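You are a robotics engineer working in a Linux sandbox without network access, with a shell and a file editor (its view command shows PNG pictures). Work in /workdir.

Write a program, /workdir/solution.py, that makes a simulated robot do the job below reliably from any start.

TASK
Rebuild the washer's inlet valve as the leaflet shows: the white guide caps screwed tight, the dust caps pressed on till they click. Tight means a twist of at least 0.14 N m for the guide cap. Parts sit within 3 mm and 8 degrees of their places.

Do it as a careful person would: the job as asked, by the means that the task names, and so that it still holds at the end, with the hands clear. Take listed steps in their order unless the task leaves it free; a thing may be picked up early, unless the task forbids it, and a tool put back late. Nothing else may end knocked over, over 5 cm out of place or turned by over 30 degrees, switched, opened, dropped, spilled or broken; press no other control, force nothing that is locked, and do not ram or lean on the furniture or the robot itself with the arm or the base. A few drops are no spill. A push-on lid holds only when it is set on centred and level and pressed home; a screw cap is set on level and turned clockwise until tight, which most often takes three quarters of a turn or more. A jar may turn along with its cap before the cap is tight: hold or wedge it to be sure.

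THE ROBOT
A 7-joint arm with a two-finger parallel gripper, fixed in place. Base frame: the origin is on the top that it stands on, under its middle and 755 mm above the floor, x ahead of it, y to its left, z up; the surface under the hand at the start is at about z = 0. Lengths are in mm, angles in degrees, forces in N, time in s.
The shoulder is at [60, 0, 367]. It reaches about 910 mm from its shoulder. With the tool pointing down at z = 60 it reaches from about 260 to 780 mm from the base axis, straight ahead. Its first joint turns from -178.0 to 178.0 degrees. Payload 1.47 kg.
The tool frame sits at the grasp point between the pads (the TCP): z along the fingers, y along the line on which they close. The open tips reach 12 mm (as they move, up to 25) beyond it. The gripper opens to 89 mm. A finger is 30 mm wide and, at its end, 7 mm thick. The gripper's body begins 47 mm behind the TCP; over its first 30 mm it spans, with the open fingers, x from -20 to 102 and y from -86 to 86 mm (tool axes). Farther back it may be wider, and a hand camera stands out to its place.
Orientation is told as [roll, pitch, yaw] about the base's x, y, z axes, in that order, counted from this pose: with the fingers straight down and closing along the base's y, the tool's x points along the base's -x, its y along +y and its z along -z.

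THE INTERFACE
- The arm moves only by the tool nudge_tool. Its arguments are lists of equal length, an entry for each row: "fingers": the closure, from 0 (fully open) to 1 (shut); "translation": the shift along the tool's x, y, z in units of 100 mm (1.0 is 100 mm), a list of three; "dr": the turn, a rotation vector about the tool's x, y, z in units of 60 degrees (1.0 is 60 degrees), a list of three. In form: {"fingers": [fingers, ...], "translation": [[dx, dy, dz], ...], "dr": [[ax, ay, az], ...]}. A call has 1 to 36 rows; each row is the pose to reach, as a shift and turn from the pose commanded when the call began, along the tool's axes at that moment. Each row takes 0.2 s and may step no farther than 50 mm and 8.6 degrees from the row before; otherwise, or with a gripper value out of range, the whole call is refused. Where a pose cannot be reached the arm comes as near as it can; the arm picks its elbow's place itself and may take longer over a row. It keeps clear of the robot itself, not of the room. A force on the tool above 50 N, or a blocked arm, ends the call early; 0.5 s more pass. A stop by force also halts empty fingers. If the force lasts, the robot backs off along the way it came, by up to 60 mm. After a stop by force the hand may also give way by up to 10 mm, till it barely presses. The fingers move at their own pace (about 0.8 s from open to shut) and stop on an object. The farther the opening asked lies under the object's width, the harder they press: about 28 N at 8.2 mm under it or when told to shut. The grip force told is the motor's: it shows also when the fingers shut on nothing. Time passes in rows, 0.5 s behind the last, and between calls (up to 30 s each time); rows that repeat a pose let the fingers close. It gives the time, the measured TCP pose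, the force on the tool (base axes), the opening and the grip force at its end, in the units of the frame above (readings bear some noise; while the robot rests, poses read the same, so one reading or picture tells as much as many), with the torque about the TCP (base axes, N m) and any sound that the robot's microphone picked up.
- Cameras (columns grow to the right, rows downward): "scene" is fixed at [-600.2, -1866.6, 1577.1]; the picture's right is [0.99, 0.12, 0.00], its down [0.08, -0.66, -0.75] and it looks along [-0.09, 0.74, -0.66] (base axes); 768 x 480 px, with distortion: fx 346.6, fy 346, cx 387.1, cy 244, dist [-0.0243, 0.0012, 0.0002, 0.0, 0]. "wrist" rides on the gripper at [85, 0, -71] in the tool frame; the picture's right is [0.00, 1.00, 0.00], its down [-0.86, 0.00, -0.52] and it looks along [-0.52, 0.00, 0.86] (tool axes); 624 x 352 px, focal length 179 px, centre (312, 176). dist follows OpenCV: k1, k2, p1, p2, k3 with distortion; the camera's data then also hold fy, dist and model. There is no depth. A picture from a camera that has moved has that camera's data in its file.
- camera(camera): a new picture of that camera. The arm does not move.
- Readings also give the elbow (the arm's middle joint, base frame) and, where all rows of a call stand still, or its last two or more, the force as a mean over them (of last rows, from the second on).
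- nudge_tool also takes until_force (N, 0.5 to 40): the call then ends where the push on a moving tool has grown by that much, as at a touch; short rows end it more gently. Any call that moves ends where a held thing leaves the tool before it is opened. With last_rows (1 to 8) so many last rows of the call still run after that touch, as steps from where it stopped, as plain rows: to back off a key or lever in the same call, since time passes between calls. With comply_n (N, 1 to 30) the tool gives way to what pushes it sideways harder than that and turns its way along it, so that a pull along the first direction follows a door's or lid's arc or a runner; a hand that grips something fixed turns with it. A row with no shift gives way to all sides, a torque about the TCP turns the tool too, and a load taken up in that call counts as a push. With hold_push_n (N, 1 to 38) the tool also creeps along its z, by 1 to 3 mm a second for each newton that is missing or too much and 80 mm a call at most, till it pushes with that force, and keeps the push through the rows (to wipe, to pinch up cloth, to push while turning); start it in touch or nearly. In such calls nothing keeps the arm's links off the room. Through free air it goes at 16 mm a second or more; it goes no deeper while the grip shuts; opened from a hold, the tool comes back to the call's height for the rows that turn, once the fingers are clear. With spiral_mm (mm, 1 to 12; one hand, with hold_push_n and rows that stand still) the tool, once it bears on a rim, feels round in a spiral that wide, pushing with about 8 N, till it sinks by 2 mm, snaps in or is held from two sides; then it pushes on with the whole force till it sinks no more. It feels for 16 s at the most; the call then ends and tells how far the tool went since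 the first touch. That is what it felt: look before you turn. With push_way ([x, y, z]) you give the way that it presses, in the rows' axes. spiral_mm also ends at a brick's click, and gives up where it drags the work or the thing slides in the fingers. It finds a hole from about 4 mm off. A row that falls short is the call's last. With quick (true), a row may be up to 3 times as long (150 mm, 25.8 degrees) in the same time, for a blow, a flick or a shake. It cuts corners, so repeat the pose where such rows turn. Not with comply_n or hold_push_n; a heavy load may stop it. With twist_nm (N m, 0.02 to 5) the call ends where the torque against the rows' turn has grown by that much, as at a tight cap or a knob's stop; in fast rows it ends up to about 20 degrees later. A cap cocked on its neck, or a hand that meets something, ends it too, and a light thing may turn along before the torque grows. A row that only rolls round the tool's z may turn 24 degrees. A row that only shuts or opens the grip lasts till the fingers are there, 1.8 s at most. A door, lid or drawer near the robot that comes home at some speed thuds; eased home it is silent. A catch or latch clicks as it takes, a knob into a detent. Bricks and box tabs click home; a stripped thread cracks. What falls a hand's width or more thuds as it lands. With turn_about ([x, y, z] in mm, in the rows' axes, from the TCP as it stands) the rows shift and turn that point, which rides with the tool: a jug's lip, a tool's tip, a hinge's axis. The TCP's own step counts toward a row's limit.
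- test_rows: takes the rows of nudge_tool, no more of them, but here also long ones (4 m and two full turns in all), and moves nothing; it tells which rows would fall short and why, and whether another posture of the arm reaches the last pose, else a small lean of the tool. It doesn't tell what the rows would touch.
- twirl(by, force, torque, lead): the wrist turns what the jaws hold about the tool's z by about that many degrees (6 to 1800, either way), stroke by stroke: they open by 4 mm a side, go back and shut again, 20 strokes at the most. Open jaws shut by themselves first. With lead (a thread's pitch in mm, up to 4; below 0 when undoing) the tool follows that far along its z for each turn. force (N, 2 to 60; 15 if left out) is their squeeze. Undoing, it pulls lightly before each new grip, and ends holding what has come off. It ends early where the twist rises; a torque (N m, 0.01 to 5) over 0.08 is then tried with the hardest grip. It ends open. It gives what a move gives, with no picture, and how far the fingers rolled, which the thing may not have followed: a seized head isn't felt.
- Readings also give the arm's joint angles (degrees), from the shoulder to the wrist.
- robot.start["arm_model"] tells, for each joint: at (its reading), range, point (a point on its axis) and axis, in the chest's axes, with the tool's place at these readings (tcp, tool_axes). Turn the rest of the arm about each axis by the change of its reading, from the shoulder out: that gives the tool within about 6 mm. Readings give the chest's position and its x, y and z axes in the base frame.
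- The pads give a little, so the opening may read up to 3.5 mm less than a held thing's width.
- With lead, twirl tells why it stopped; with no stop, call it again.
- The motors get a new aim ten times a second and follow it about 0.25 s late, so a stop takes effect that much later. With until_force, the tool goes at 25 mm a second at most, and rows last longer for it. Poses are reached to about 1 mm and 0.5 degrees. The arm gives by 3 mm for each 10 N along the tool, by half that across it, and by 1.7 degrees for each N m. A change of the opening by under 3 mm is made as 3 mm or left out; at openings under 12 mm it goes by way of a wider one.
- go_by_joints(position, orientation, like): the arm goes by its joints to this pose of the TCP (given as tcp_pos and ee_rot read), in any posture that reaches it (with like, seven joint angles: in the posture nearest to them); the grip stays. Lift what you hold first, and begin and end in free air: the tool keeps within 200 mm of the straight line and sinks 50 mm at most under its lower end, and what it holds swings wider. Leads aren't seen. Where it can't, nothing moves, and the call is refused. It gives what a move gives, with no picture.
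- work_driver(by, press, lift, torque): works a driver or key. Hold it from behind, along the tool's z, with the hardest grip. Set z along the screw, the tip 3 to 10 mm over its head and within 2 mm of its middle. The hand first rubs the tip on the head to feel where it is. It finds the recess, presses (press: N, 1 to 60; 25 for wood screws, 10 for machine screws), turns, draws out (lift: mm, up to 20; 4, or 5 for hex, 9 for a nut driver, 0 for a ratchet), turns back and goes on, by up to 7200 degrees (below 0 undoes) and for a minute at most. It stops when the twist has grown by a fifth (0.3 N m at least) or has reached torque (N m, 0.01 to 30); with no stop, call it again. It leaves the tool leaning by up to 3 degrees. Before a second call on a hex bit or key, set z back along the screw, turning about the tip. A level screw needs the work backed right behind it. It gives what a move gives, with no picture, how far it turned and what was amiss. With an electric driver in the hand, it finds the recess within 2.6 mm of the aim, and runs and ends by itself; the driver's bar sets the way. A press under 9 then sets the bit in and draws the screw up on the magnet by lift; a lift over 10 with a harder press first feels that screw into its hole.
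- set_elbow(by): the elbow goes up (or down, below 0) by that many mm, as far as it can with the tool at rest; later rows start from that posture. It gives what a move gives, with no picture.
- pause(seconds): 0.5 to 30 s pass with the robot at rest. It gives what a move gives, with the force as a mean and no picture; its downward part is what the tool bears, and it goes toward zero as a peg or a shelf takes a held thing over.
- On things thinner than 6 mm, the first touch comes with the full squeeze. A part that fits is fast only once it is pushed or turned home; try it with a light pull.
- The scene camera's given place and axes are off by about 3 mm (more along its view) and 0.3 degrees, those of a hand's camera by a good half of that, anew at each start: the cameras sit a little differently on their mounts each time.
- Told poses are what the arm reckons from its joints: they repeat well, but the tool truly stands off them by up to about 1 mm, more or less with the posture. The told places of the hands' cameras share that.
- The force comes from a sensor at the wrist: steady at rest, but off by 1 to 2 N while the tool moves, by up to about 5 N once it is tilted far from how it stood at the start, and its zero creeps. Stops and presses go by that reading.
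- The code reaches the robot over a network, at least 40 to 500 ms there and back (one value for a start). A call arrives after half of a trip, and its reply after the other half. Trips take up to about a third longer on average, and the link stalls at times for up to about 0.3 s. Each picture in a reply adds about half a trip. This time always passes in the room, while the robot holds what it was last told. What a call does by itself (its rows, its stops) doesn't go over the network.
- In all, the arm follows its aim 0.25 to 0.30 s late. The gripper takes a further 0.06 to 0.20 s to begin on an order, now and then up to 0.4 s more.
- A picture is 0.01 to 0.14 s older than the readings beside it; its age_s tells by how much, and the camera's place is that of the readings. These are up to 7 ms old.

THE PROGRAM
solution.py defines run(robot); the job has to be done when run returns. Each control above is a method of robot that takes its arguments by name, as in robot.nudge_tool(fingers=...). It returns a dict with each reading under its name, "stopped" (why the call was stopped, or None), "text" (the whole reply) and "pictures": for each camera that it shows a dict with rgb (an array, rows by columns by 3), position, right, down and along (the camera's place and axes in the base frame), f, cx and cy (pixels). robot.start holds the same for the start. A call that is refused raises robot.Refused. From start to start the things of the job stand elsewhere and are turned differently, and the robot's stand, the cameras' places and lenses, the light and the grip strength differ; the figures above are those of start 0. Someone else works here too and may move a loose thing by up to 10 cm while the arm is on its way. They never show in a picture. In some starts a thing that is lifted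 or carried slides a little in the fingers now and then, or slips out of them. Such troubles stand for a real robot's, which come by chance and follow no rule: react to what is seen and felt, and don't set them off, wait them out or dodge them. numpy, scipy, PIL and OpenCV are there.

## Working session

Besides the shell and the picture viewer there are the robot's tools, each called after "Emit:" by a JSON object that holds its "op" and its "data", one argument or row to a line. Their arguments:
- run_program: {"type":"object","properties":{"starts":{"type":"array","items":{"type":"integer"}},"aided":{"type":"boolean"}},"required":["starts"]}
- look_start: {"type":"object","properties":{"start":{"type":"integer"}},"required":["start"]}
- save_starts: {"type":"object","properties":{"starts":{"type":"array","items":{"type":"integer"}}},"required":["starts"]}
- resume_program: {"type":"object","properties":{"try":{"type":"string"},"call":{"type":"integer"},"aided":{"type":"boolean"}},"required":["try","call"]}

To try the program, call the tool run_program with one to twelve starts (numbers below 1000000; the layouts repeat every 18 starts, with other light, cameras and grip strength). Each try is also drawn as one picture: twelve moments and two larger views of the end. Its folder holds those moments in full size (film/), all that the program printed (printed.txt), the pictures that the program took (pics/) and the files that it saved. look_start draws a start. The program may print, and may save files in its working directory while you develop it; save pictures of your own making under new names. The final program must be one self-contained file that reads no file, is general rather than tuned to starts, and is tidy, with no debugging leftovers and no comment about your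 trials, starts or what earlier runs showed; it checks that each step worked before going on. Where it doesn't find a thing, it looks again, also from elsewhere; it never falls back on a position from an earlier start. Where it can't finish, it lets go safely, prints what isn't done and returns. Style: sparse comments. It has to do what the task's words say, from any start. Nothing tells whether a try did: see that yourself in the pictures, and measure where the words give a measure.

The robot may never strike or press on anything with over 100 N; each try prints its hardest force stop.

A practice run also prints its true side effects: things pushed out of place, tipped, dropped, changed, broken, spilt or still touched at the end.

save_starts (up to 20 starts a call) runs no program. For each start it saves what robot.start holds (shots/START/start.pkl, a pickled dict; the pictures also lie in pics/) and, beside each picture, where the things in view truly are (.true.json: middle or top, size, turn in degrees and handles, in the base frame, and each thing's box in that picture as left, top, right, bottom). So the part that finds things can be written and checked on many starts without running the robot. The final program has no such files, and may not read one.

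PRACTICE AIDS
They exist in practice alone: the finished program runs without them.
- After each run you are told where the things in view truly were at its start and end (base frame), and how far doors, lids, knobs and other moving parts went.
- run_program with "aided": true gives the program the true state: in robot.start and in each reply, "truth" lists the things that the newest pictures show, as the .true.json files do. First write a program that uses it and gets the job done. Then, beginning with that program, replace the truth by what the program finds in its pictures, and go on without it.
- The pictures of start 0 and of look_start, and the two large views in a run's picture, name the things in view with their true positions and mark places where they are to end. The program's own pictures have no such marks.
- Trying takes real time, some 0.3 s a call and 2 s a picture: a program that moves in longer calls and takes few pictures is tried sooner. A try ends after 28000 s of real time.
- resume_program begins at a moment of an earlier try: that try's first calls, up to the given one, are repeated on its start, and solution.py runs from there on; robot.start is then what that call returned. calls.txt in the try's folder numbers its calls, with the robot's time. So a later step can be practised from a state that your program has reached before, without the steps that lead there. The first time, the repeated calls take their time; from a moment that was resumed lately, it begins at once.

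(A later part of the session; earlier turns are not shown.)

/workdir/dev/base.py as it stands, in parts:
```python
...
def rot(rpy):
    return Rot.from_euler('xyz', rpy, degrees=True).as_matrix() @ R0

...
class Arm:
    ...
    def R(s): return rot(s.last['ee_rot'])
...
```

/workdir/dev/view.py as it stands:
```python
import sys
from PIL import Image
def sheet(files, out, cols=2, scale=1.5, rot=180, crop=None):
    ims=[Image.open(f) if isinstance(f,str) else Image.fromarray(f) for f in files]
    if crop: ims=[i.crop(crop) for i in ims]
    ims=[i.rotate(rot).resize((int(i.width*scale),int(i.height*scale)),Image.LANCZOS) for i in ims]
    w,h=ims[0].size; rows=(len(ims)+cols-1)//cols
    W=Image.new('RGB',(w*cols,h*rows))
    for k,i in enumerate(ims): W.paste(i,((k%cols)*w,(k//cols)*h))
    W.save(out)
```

Emit:
{"op": "run_program", "data": {
  "starts": [0]
}}

```text
start 0: the program ran to its end; ended at 83 s after 168 calls; force stops 0; side effects: none; picture: runs/004_start0/film.png
truly, at the start (base frame, mm): inlet valve body middle [237.0, -236.0, 28.0], turned -96.0 degrees; red solenoid coil middle [297.0, -545.0, 19.0], turned -90.0 degrees; yellow solenoid coil middle [297.0, -610.0, 19.0], turned -90.0 degrees; blue solenoid coil middle [297.0, -480.0, 19.0], turned -90.0 degrees; guide cap middle [300.0, 115.0, 35.0], turned -90.0 degrees; guide cap middle [300.0, 45.0, 35.0], turned -90.0 degrees; guide cap middle [300.0, -25.0, 35.0], turned -90.0 degrees; red dust cap middle [178.0, -580.0, 25.0], turned -90.0 degrees; blue dust cap middle [178.0, -510.0, 25.0], turned -90.0 degrees; inlet valve leaflet middle [490.0, -250.0, 133.0], turned -90.0 degrees; sparkling water jug middle [580.0, 120.0, 65.0], turned 0.0 degrees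; green parts tray middle [240.0, 45.0, 8.0], turned -90.0 degrees
truly, at the end (base frame, mm): inlet valve body middle [237.0, -236.0, 28.0], turned -96.0 degrees; valve diaphragm middle [180.0, 110.0, 13.0], turned -90.0 degrees; steel plunger middle [240.0, 110.0, 20.0], turned -90.0 degrees; red solenoid coil middle [297.0, -545.0, 19.0], turned -90.0 degrees; valve diaphragm middle [180.0, 45.0, 13.0], turned -90.0 degrees; steel plunger middle [240.0, 45.0, 20.0], turned -90.0 degrees; yellow solenoid coil middle [297.0, -610.0, 19.0], turned -90.0 degrees; valve diaphragm middle [180.0, -20.0, 13.0], turned -90.0 degrees; steel plunger middle [240.0, -20.0, 20.0], turned -90.0 degrees; blue solenoid coil middle [297.0, -480.0, 19.0], turned -90.0 degrees; guide cap middle [300.0, 115.0, 35.0], turned -90.0 degrees; guide cap middle [300.0, 45.0, 35.0], turned -90.0 degrees; guide cap middle [300.0, -25.0, 35.0], turned -90.0 degrees; red dust cap middle [178.0, -580.0, 25.0], turned -90.0 degrees; blue dust cap middle [178.0, -510.0, 25.0], turned -90.0 degrees; green parts tray middle [240.0, 45.0, 8.0], turned -90.0 degrees
70.0 mm and 3.0 degrees; another posture of the arm  | would fall short: row 1 (row 1: the arm would meet the robot's body; short by 55.0 mm and 3.0 degree
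(240, -5) 15 every row is in reach | would fall short: row 1 (row 1: the arm would meet the robot's body; short by 23.0 mm and 0.0 degree
(240, -5) 20 every row is in reach | every row is in reach
(240, 45) 0 would fall short: row 1 (row 1: the arm would meet the robot's body; short by 85.0 mm and 10.0 degrees; no clear posture reaches t | would fall short: row 1 (row 1: the arm would meet the robot's body; short by 60.0 mm and 10.0 degre
(240, 45) 10 would fall short: row 1 (row 1: the arm would meet the robot's body; short by 62.0 mm and 3.0 degrees; another posture of the arm  | would fall short: row 1 (row 1: the arm would meet the robot's body; short by 46.0 mm and 3.0 degree
(240, 45) 15 every row is in reach | would fall short: row 1 (row 1: the arm would meet the robot's body; short by 34.0 mm and 0.0 degree
(240, 45) 20 every row is in reach | every row is in reach
(300, -5) 0 every row is in reach | would fall short: row 1 (row 1: the arm would meet the robot's body; short by 28.0 mm and 7.0 degree
(300, -5) 10 every row is in reach | every row is in reach
(230, -5) 0 would fall short: row 1 (row 1: the arm would meet the robot's body; short by 100.0 mm and 10.0 degrees; no clear posture reaches  | would fall short: row 1 (row 1: the arm would meet the robot's body; short by 66.0 mm and 9.0 degree
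(230, -5) 10 would fall short: row 1 (row 1: the arm would meet the robot's body; short by 81.0 mm and 3.0 degrees; no clear posture reaches th | would fall short: row 1 (row 1: the arm would meet the robot's body; short by 47.0 mm and 2.0 degree
(230, -5) 15 would fall short: row 1 (row 1: the arm would meet the robot's body; short by 59.0 mm and 0.0 degrees; another posture of the arm  | would fall short: row 1 (row 1: the arm would meet the robot's body; short by 38.0 mm and 0.0 degree
(230, -5) 20 every row is in reach | would fall short: row 1 (row 1: the arm would meet the robot's body; short by 19.0 mm and 1.0 degree
(230, -5) 25 every row is in reach | every row is in reach
tray1 81.6 [260.3, 44.4, 110.2] [0.0, 24.9, 0.0] F [0.0, -0.1, -1.0] T [0.01, 0.06, -0.02] gap 88.8 0.1 J [-73.2, -96.1, 92.1, 152.6, 75.8, 111.3, 129.9] None []
tray1 83.1 [199.8, 44.4, 69.2] [0.0, 30.1, 0.1] F [0.0, -0.4, -1.2] T [0.06, 0.09, -0.04] gap 88.8 0.1 J [-64.6, -94.5, 103.6, 158.8, 82.5, 110.5, 132.1] None []
```

```bash
cd /workdir; cat runs/004_start0/printed.txt | sed 's/would fall short: row 1 (row 1://g; s/F \[[^]]*\] T \[[^]]*\] gap 88.8//' | cut -c1-170 | grep -v "meet the robot's body.*|.*meet" ; python3 -c "
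import sys,pickle; sys.path.insert(0,'dev')
from view import *
S=pickle.load(open('runs/004_start0/shots.pkl','rb'))
im=[r['pictures']['wrist']['rgb'] for t,r in S]
print(len(im),[t for t,r in S])
sheet(im[:5],'v/a.png',2,1.6)
sheet(im[5:14],'v/b.png',3,1.05)
sheet(im[14:],'v/c.png',3,1.05)
"
```

```text
J 3.4 [329.9, -229.7, 279.2] [0.0, -0.1, 0.1]  0.0 J [-46.6, -19.1, 5.9, 144.4, 2.5, 54.6, 137.5] None []
clock: 3.4
tcp_pos: [329.9, -229.7, 279.2]
ee_rot: [0.0, -0.1, 0.1]
force: [-0.4, 0.4, 0.1]
wrist_torque: [-0.05, -0.06, -0.01]
finger_gap: 88.8
finger_force: 0.0
joint angles: [-46.6, -19.1, 5.9, 144.4, 2.5, 54.6, 137.5]
elbow: [31.9, 37.8, 660.9]
chest position: [0.0, -0.2, 366.9]
chest axes: [[1.0, 0.0, 0.0], [0.0, 1.0, 0.0], [0.0, 0.0, 1.0]]
fine 4.6 [330.1, -236.2, 201.0] [0.1, 0.0, 0.0]  0.1 J [-47.2, -8.9, 6.1, 149.7, 1.6, 39.2, 137.5] None []
fine 5.7 [329.8, -236.4, 200.1] [0.1, 0.0, 0.0]  0.0 J [-47.2, -8.8, 6.1, 149.8, 1.6, 39.0, 137.5] None []
fine 6.7 [329.8, -236.5, 200.2] [0.1, 0.0, 0.0]  0.0 J [-47.2, -8.8, 6.1, 149.8, 1.6, 39.0, 137.5] None []
fine 7.8 [329.9, -235.1, 199.9] [-0.4, -0.1, 0.0]  0.0 J [-47.1, -9.2, 6.3, 150.3, 1.2, 38.5, 138.1] None []
fine 8.8 [330.0, -236.5, 200.0] [0.1, 0.0, 0.0]  0.1 J [-47.2, -8.8, 6.0, 149.8, 1.6, 39.0, 137.5] None []
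fine 9.9 [329.9, -236.3, 200.0] [0.1, 0.0, 0.0]  0.0 J [-47.2, -8.8, 6.0, 149.8, 1.6, 39.0, 137.5] None []
fine 11.0 [330.8, -235.2, 200.1] [0.1, 0.0, 0.0]  0.0 J [-47.1, -8.8, 6.2, 149.8, 1.6, 39.0, 137.7] None []
fine 12.0 [329.9, -236.5, 199.9] [0.1, 0.0, 0.0]  0.1 J [-47.2, -8.8, 6.0, 149.8, 1.6, 39.0, 137.5] None []
fine 12.9 [329.8, -236.5, 199.9] [-0.2, 0.2, 0.0]  0.0 J [-47.2, -8.8, 6.2, 149.8, 1.1, 38.9, 138.1] None []
fine 13.8 [330.3, -236.1, 199.8] [-0.2, 0.2, 0.0]  0.2 J [-47.1, -8.8, 6.2, 149.8, 1.1, 38.9, 138.1] None []
fine 14.6 [330.0, -236.1, 199.7] [-0.1, -0.3, 0.0]  0.0 J [-47.1, -9.0, 6.0, 150.1, 1.7, 38.5, 137.5] None []
fine 15.5 [331.4, -236.0, 199.9] [0.3, 0.2, 0.0]  0.2 J [-47.1, -8.4, 6.1, 149.3, 1.5, 39.4, 137.8] None []
fine 16.3 [330.4, -236.1, 199.7] [-0.2, 0.2, 0.0]  0.0 J [-47.1, -8.7, 6.2, 149.8, 1.1, 38.9, 138.1] None []
leaf 18.3 [455.4, -109.6, 176.3] [0.1, -30.2, 0.1]  0.1 J [-13.7, 0.3, 6.4, 150.2, 98.6, 3.8, 74.9] None []
leaf 20.1 [453.7, -201.4, 174.9] [0.1, -30.2, -0.2]  0.1 J [-21.9, 4.2, -2.2, 146.0, 81.8, 12.1, 77.4] None []
leaf 22.0 [454.9, -299.9, 175.5] [0.0, -29.7, -0.1]  0.1 J [-28.7, 12.2, -10.0, 135.3, 68.1, 21.5, 79.7] None []
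leaf 23.6 [395.5, -340.3, 89.5] [-0.1, -12.2, 0.0]  0.1 J [-26.1, 26.4, -18.3, 130.4, 48.3, 21.9, 93.1] None []
leaf 25.7 [394.3, -159.1, 90.2] [-0.1, -12.3, 0.0]  0.0 J [-10.5, 13.5, -7.0, 152.1, 61.9, 5.8, 101.6] None []
body 28.3 [301.6, -236.5, 130.6] [0.1, 0.5, 0.1]  0.1 J [-3.8, 0.5, -40.4, 155.7, 0.1, 24.4, 135.7] None []
body 31.4 [236.3, -236.6, 109.9] [0.1, 0.0, -45.0]  0.1 J [-11.0, -2.1, -43.6, 164.5, -4.7, 17.2, 174.9] None []
body 34.5 [237.0, -235.1, 109.3] [0.0, -0.2, -76.0]  0.1 J [-134.4, -13.4, 90.9, 162.6, 39.0, 21.5, 175.5] None []
body 35.6 [236.9, -235.0, 109.3] [0.0, -0.1, -75.9]  0.1 J [-134.4, -13.3, 90.8, 162.6, 38.8, 21.5, 175.5] None []
body 36.7 [236.9, -235.0, 109.3] [0.0, -0.1, -75.9]  0.1 J [-134.4, -13.3, 90.8, 162.6, 38.8, 21.5, 175.5] None []
body 42.6 [237.0, -236.2, 111.0] [0.1, 0.0, 44.8]  0.1 J [-119.0, -4.4, 69.3, 164.2, 13.5, 17.9, 72.5] None []
body 44.9 [236.8, -235.8, 109.5] [0.1, 0.0, 89.9]  0.1 J [-111.9, -3.0, 61.0, 164.4, 8.5, 17.3, 31.1] None []
body 49.8 [215.1, -236.5, 70.0] [-0.1, -0.1, 0.2]  0.1 J [-175.3, -16.1, 132.6, 161.2, 57.6, 14.1, 81.4] None []
body 51.2 [285.0, -235.1, 80.2] [-0.1, -0.1, -0.2]  0.0 J [-156.8, -24.3, 122.0, 153.3, 58.5, 24.1, 91.7] None []
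tray2 54.6 [295.9, -450.0, 120.4] [0.0, 0.2, 0.2]  0.0 J [-175.4, -91.4, 89.2, 113.1, 90.7, 91.3, 71.4] None []
tray2 55.6 [297.4, -449.9, 119.2] [0.0, 0.1, 0.5]  0.1 J [-175.3, -92.3, 88.8, 113.1, 91.6, 92.0, 71.1] None []
tray2 56.7 [297.5, -449.9, 119.2] [0.0, 0.1, 0.5]  0.0 J [-175.3, -92.3, 88.8, 113.1, 91.6, 92.0, 71.1] None []
tray2 57.7 [297.8, -451.0, 119.1] [0.0, 0.1, 0.5]  0.0 J [-175.5, -92.3, 88.8, 112.9, 91.6, 91.9, 71.2] None []
tray2 58.8 [297.8, -450.9, 118.0] [0.0, 0.1, -0.5]  0.0 J [-175.5, -92.3, 89.0, 112.9, 91.6, 91.8, 72.2] None []
tray2 59.8 [298.8, -451.0, 116.9] [0.0, 0.1, -1.2]  0.0 J [-175.5, -92.3, 89.2, 112.8, 91.7, 91.6, 73.0] None []
tray2 60.9 [300.0, -451.5, 117.3] [-0.3, 0.0, -2.9]  0.1 J [-175.3, -93.1, 88.7, 112.8, 92.4, 92.1, 74.9] None []
 63.2 [329.3, -399.3, 129.3] [0.0, 0.1, 0.3]  0.0 J [-165.1, -92.5, 87.4, 119.1, 90.8, 93.4, 75.6] None []
 65.7 [331.8, -100.3, 130.7] [-0.2, 15.1, -0.4]  0.1 J [-105.3, -97.2, 87.3, 145.4, 77.3, 102.2, 107.5] None []
tray1 67.3 [329.4, 45.7, 130.0] [0.1, 15.1, 0.2]  0.0 J [-79.0, -96.9, 86.2, 147.8, 79.1, 108.0, 130.7] None []
(180, 45) 35 every row is in reach | every row is in reach
(180, 110) 25 every row is in reach |  the arm would meet the robot's body; short by 31.0 mm and 2.0 degree
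(180, 110) 30 every row is in reach |  the arm would meet the robot's body; short by 10.0 mm and 1.0 degree
(180, 110) 35 every row is in reach | every row is in reach
(180, -20) 35  the arm would meet the robot's body; short by 9.0 mm and 1.0 degrees; no clear posture reaches the | every row is in reach
(180, -70) 30 every row is in reach |  the arm would meet the robot's body; short by 21.0 mm and 2.0 degree
(180, -70) 35 every row is in reach | every row is in reach
(180, 160) 20 every row is in reach |  the arm would meet the robot's body; short by 56.0 mm and 1.0 degree
(180, 160) 25 every row is in reach |  the arm would meet the robot's body; short by 38.0 mm and 2.0 degree
(180, 160) 30 every row is in reach | every row is in reach
(240, -5) 15 every row is in reach |  the arm would meet the robot's body; short by 23.0 mm and 0.0 degree
(240, -5) 20 every row is in reach | every row is in reach
(240, 45) 15 every row is in reach |  the arm would meet the robot's body; short by 34.0 mm and 0.0 degree
(240, 45) 20 every row is in reach | every row is in reach
(300, -5) 0 every row is in reach |  the arm would meet the robot's body; short by 28.0 mm and 7.0 degree
(300, -5) 10 every row is in reach | every row is in reach
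(230, -5) 20 every row is in reach |  the arm would meet the robot's body; short by 19.0 mm and 1.0 degree
(230, -5) 25 every row is in reach | every row is in reach
tray1 81.6 [260.3, 44.4, 110.2] [0.0, 24.9, 0.0]  0.1 J [-73.2, -96.1, 92.1, 152.6, 75.8, 111.3, 129.9] None []
tray1 83.1 [199.8, 44.4, 69.2] [0.0, 30.1, 0.1]  0.1 J [-64.6, -94.5, 103.6, 158.8, 82.5, 110.5, 132.1] None []
24 ['leaf', 'leaf', 'leaf', 'leaf', 'leaf', 'body', 'body', 'body', 'body', 'body', 'body', 'body', 'body', 'body', 'tray2', 'tray2', 'tray2', 'tray2', 'tray2', 'tray2', 'tray2', 'tray1', 'tray1', 'tray1']
```

View /workdir/v/a.png

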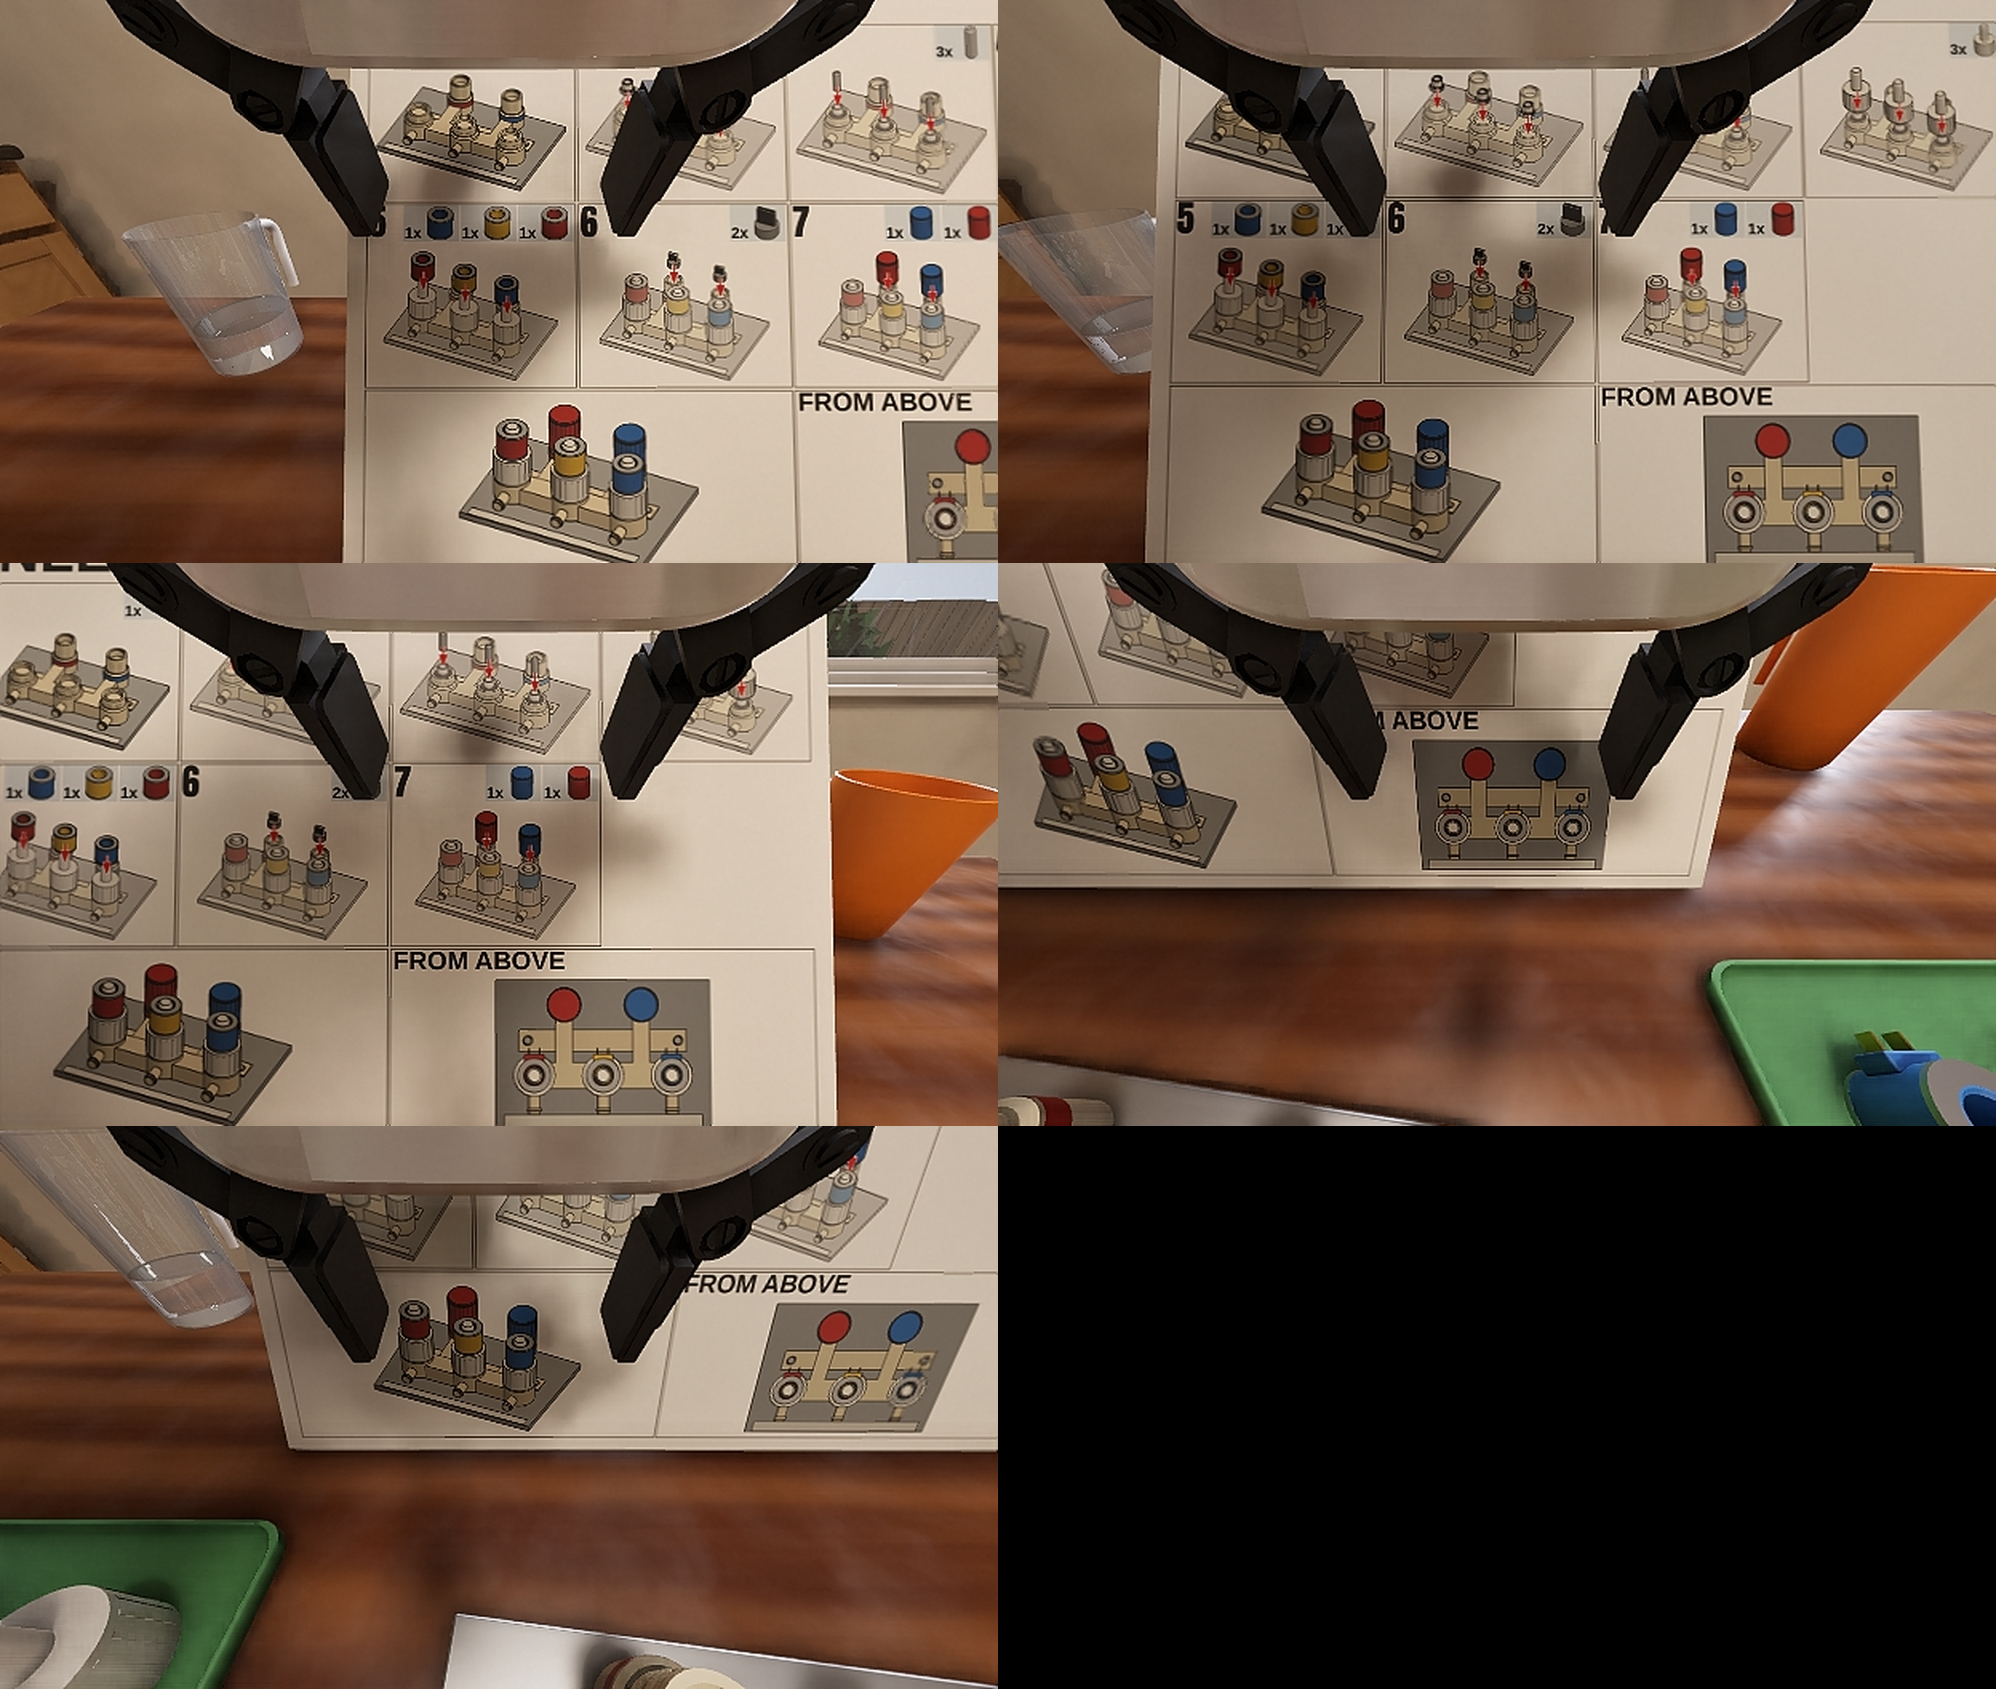

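View /workdir/v/b.png

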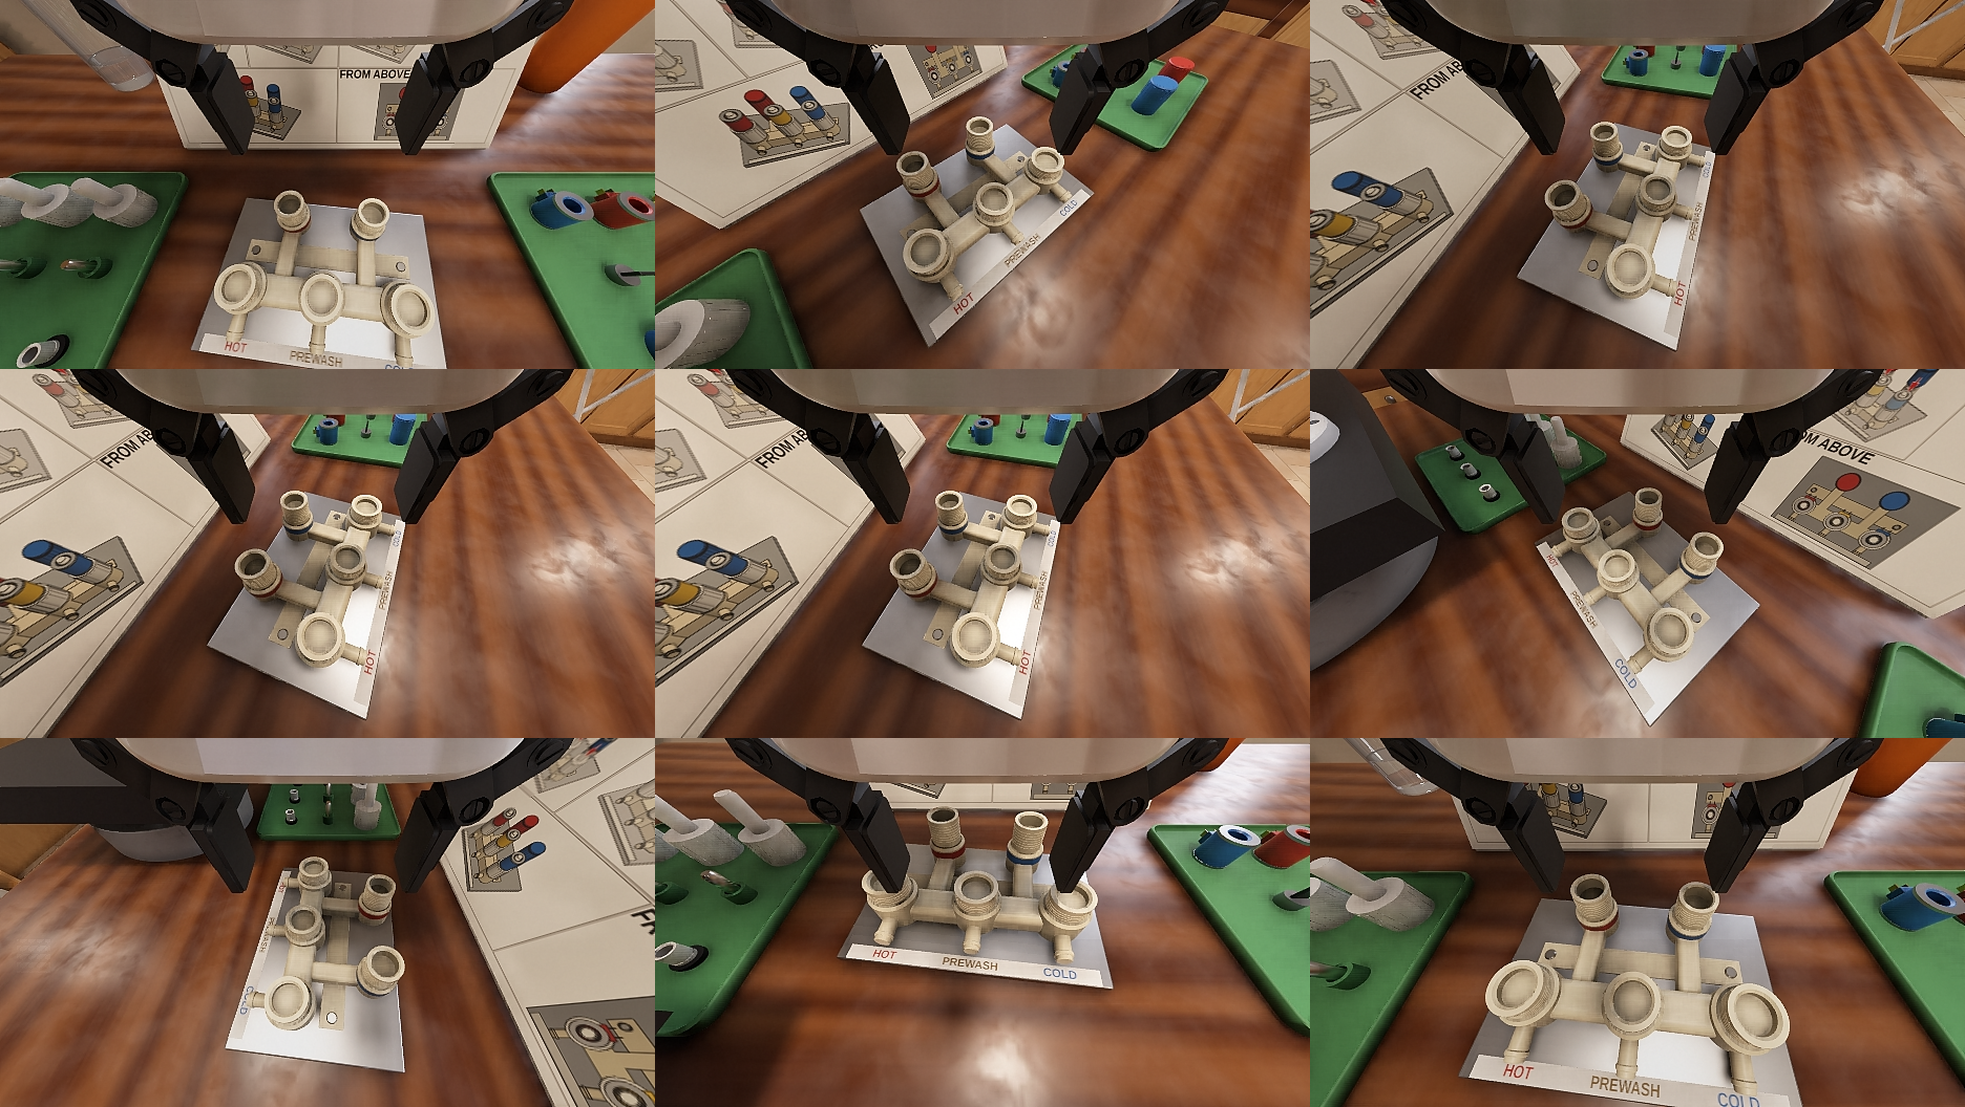

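View /workdir/v/c.png

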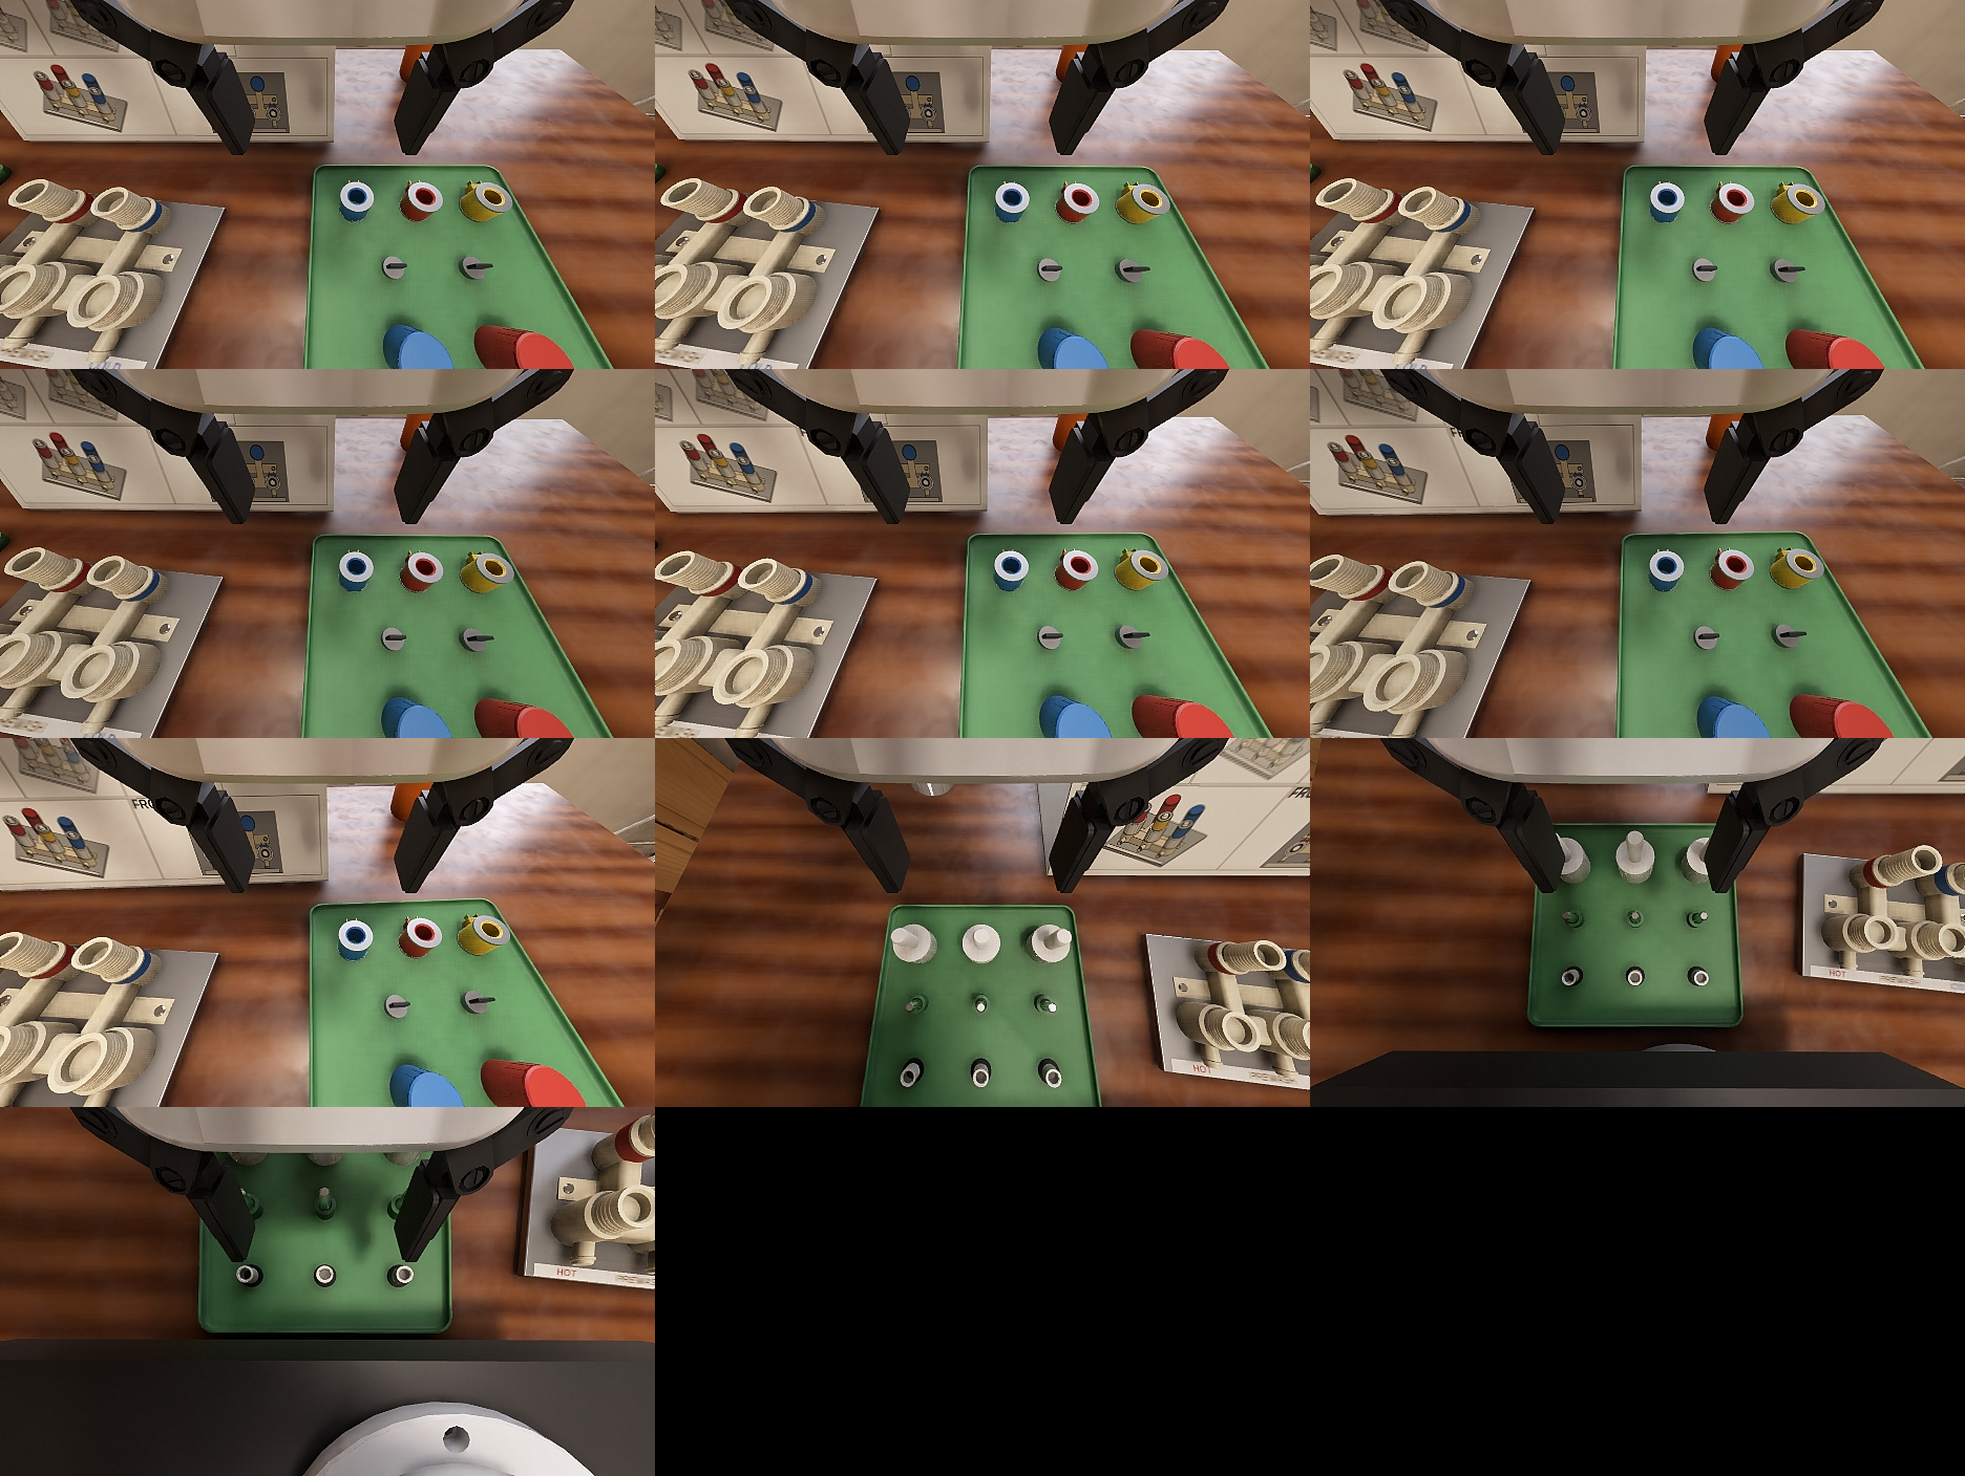

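```bash
cd /workdir; cat > dev/t1.py <<'EOF'
import sys; sys.path.insert(0,'dev')
from base import *
np.set_printoptions(precision=2,suppress=True,linewidth=200)
def rel(d):
    p=d['pictures']['wrist']; R=rot(d['ee_rot'])
    C=np.array([p['right'],p['down'],p['along']]).T
    N=np.array([[0,1,0],[-.857,0,-.515],[-.515,0,.857]]).T
    return R.T@(np.array(p['position'])-d['tcp_pos']), Rot.from_matrix(N.T@R.T@C).as_rotvec(degrees=True), p['f'],p['cx'],p['cy']
for s in range(18):
    d=pickle.load(open(f'shots/{s}/start.pkl','rb')); print(s,*rel(d))
for t,d in pickle.load(open('runs/004_start0/shots.pkl','rb'))[::3]: print(t,*rel(d))
print(d['pictures']['wrist'].keys(), d['pictures']['wrist']['position'], d['pictures']['wrist']['right'])
from view import sheet
sheet([f'shots/{s}/pics/000_wrist.png' for s in range(12)],'v/a.png',3,2,0,(160,180,470,330))
EOF
python3 dev/t1.py
```

```text
0 [ 85.     0.35 -70.1 ] [-0.09  0.07 -0.02] 178.6 312.0 176.0
1 [ 84.9   0.3 -70. ] [-0.1  -0.03 -0.11] 178.6 312.0 176.0
2 [ 84.6   -0.08 -70.2 ] [-0.11  0.   -0.04] 178.6 312.0 176.0
3 [ 85.5    0.23 -70.4 ] [-0.1   0.04  0.01] 178.6 312.0 176.0
4 [ 85.1   0.4 -70.4] [-0.17  0.07  0.  ] 178.6 312.0 176.0
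5 [ 85.5   -0.15 -70.3 ] [-0.16  0.02 -0.03] 178.6 312.0 176.0
6 [ 85.2  -0.1 -70.3] [-0.22  0.11  0.08] 178.6 312.0 176.0
7 [ 84.8   0.1 -70.7] [-0.12  0.04 -0.04] 178.6 312.0 176.0
8 [ 85.2  -0.4 -70.2] [-0.2  -0.05 -0.01] 178.6 312.0 176.0
9 [ 85.   -0.7 -70.2] [-0.09  0.04  0.07] 178.6 312.0 176.0
10 [ 85.45   0.12 -70.2 ] [-0.13  0.04 -0.05] 178.6 312.0 176.0
11 [ 85.3  -0.2 -70.2] [-0.11 -0.01  0.06] 178.6 312.0 176.0
12 [ 85.2    0.25 -70.4 ] [-0.16 -0.01  0.01] 178.6 312.0 176.0
13 [ 85.1    0.38 -70.2 ] [-0.2   0.05 -0.09] 178.6 312.0 176.0
14 [ 84.6  -0.  -70.4] [-0.25 -0.05 -0.02] 178.6 312.0 176.0
15 [ 85.    0.5 -70.2] [-0.18  0.03 -0.08] 178.6 312.0 176.0
16 [ 84.9    0.45 -70.5 ] [-0.07 -0.13  0.12] 178.6 312.0 176.0
17 [ 84.8   0.1 -70.5] [-0.2  -0.05 -0.02] 178.6 312.0 176.0Traceback (most recent call last):
  File "/workdir/dev/t1.py", line 11, in <module>
    for t,d in pickle.load(open('runs/004_start0/shots.pkl','rb'))[::3]: print(t,*rel(d))
                                                                                  ~~~^^^
  File "/workdir/dev/t1.py", line 5, in rel
    p=d['pictures']['wrist']; R=rot(d['ee_rot'])
                                    ~^^^^^^^^^^
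KeyError: 'ee_rot'
```

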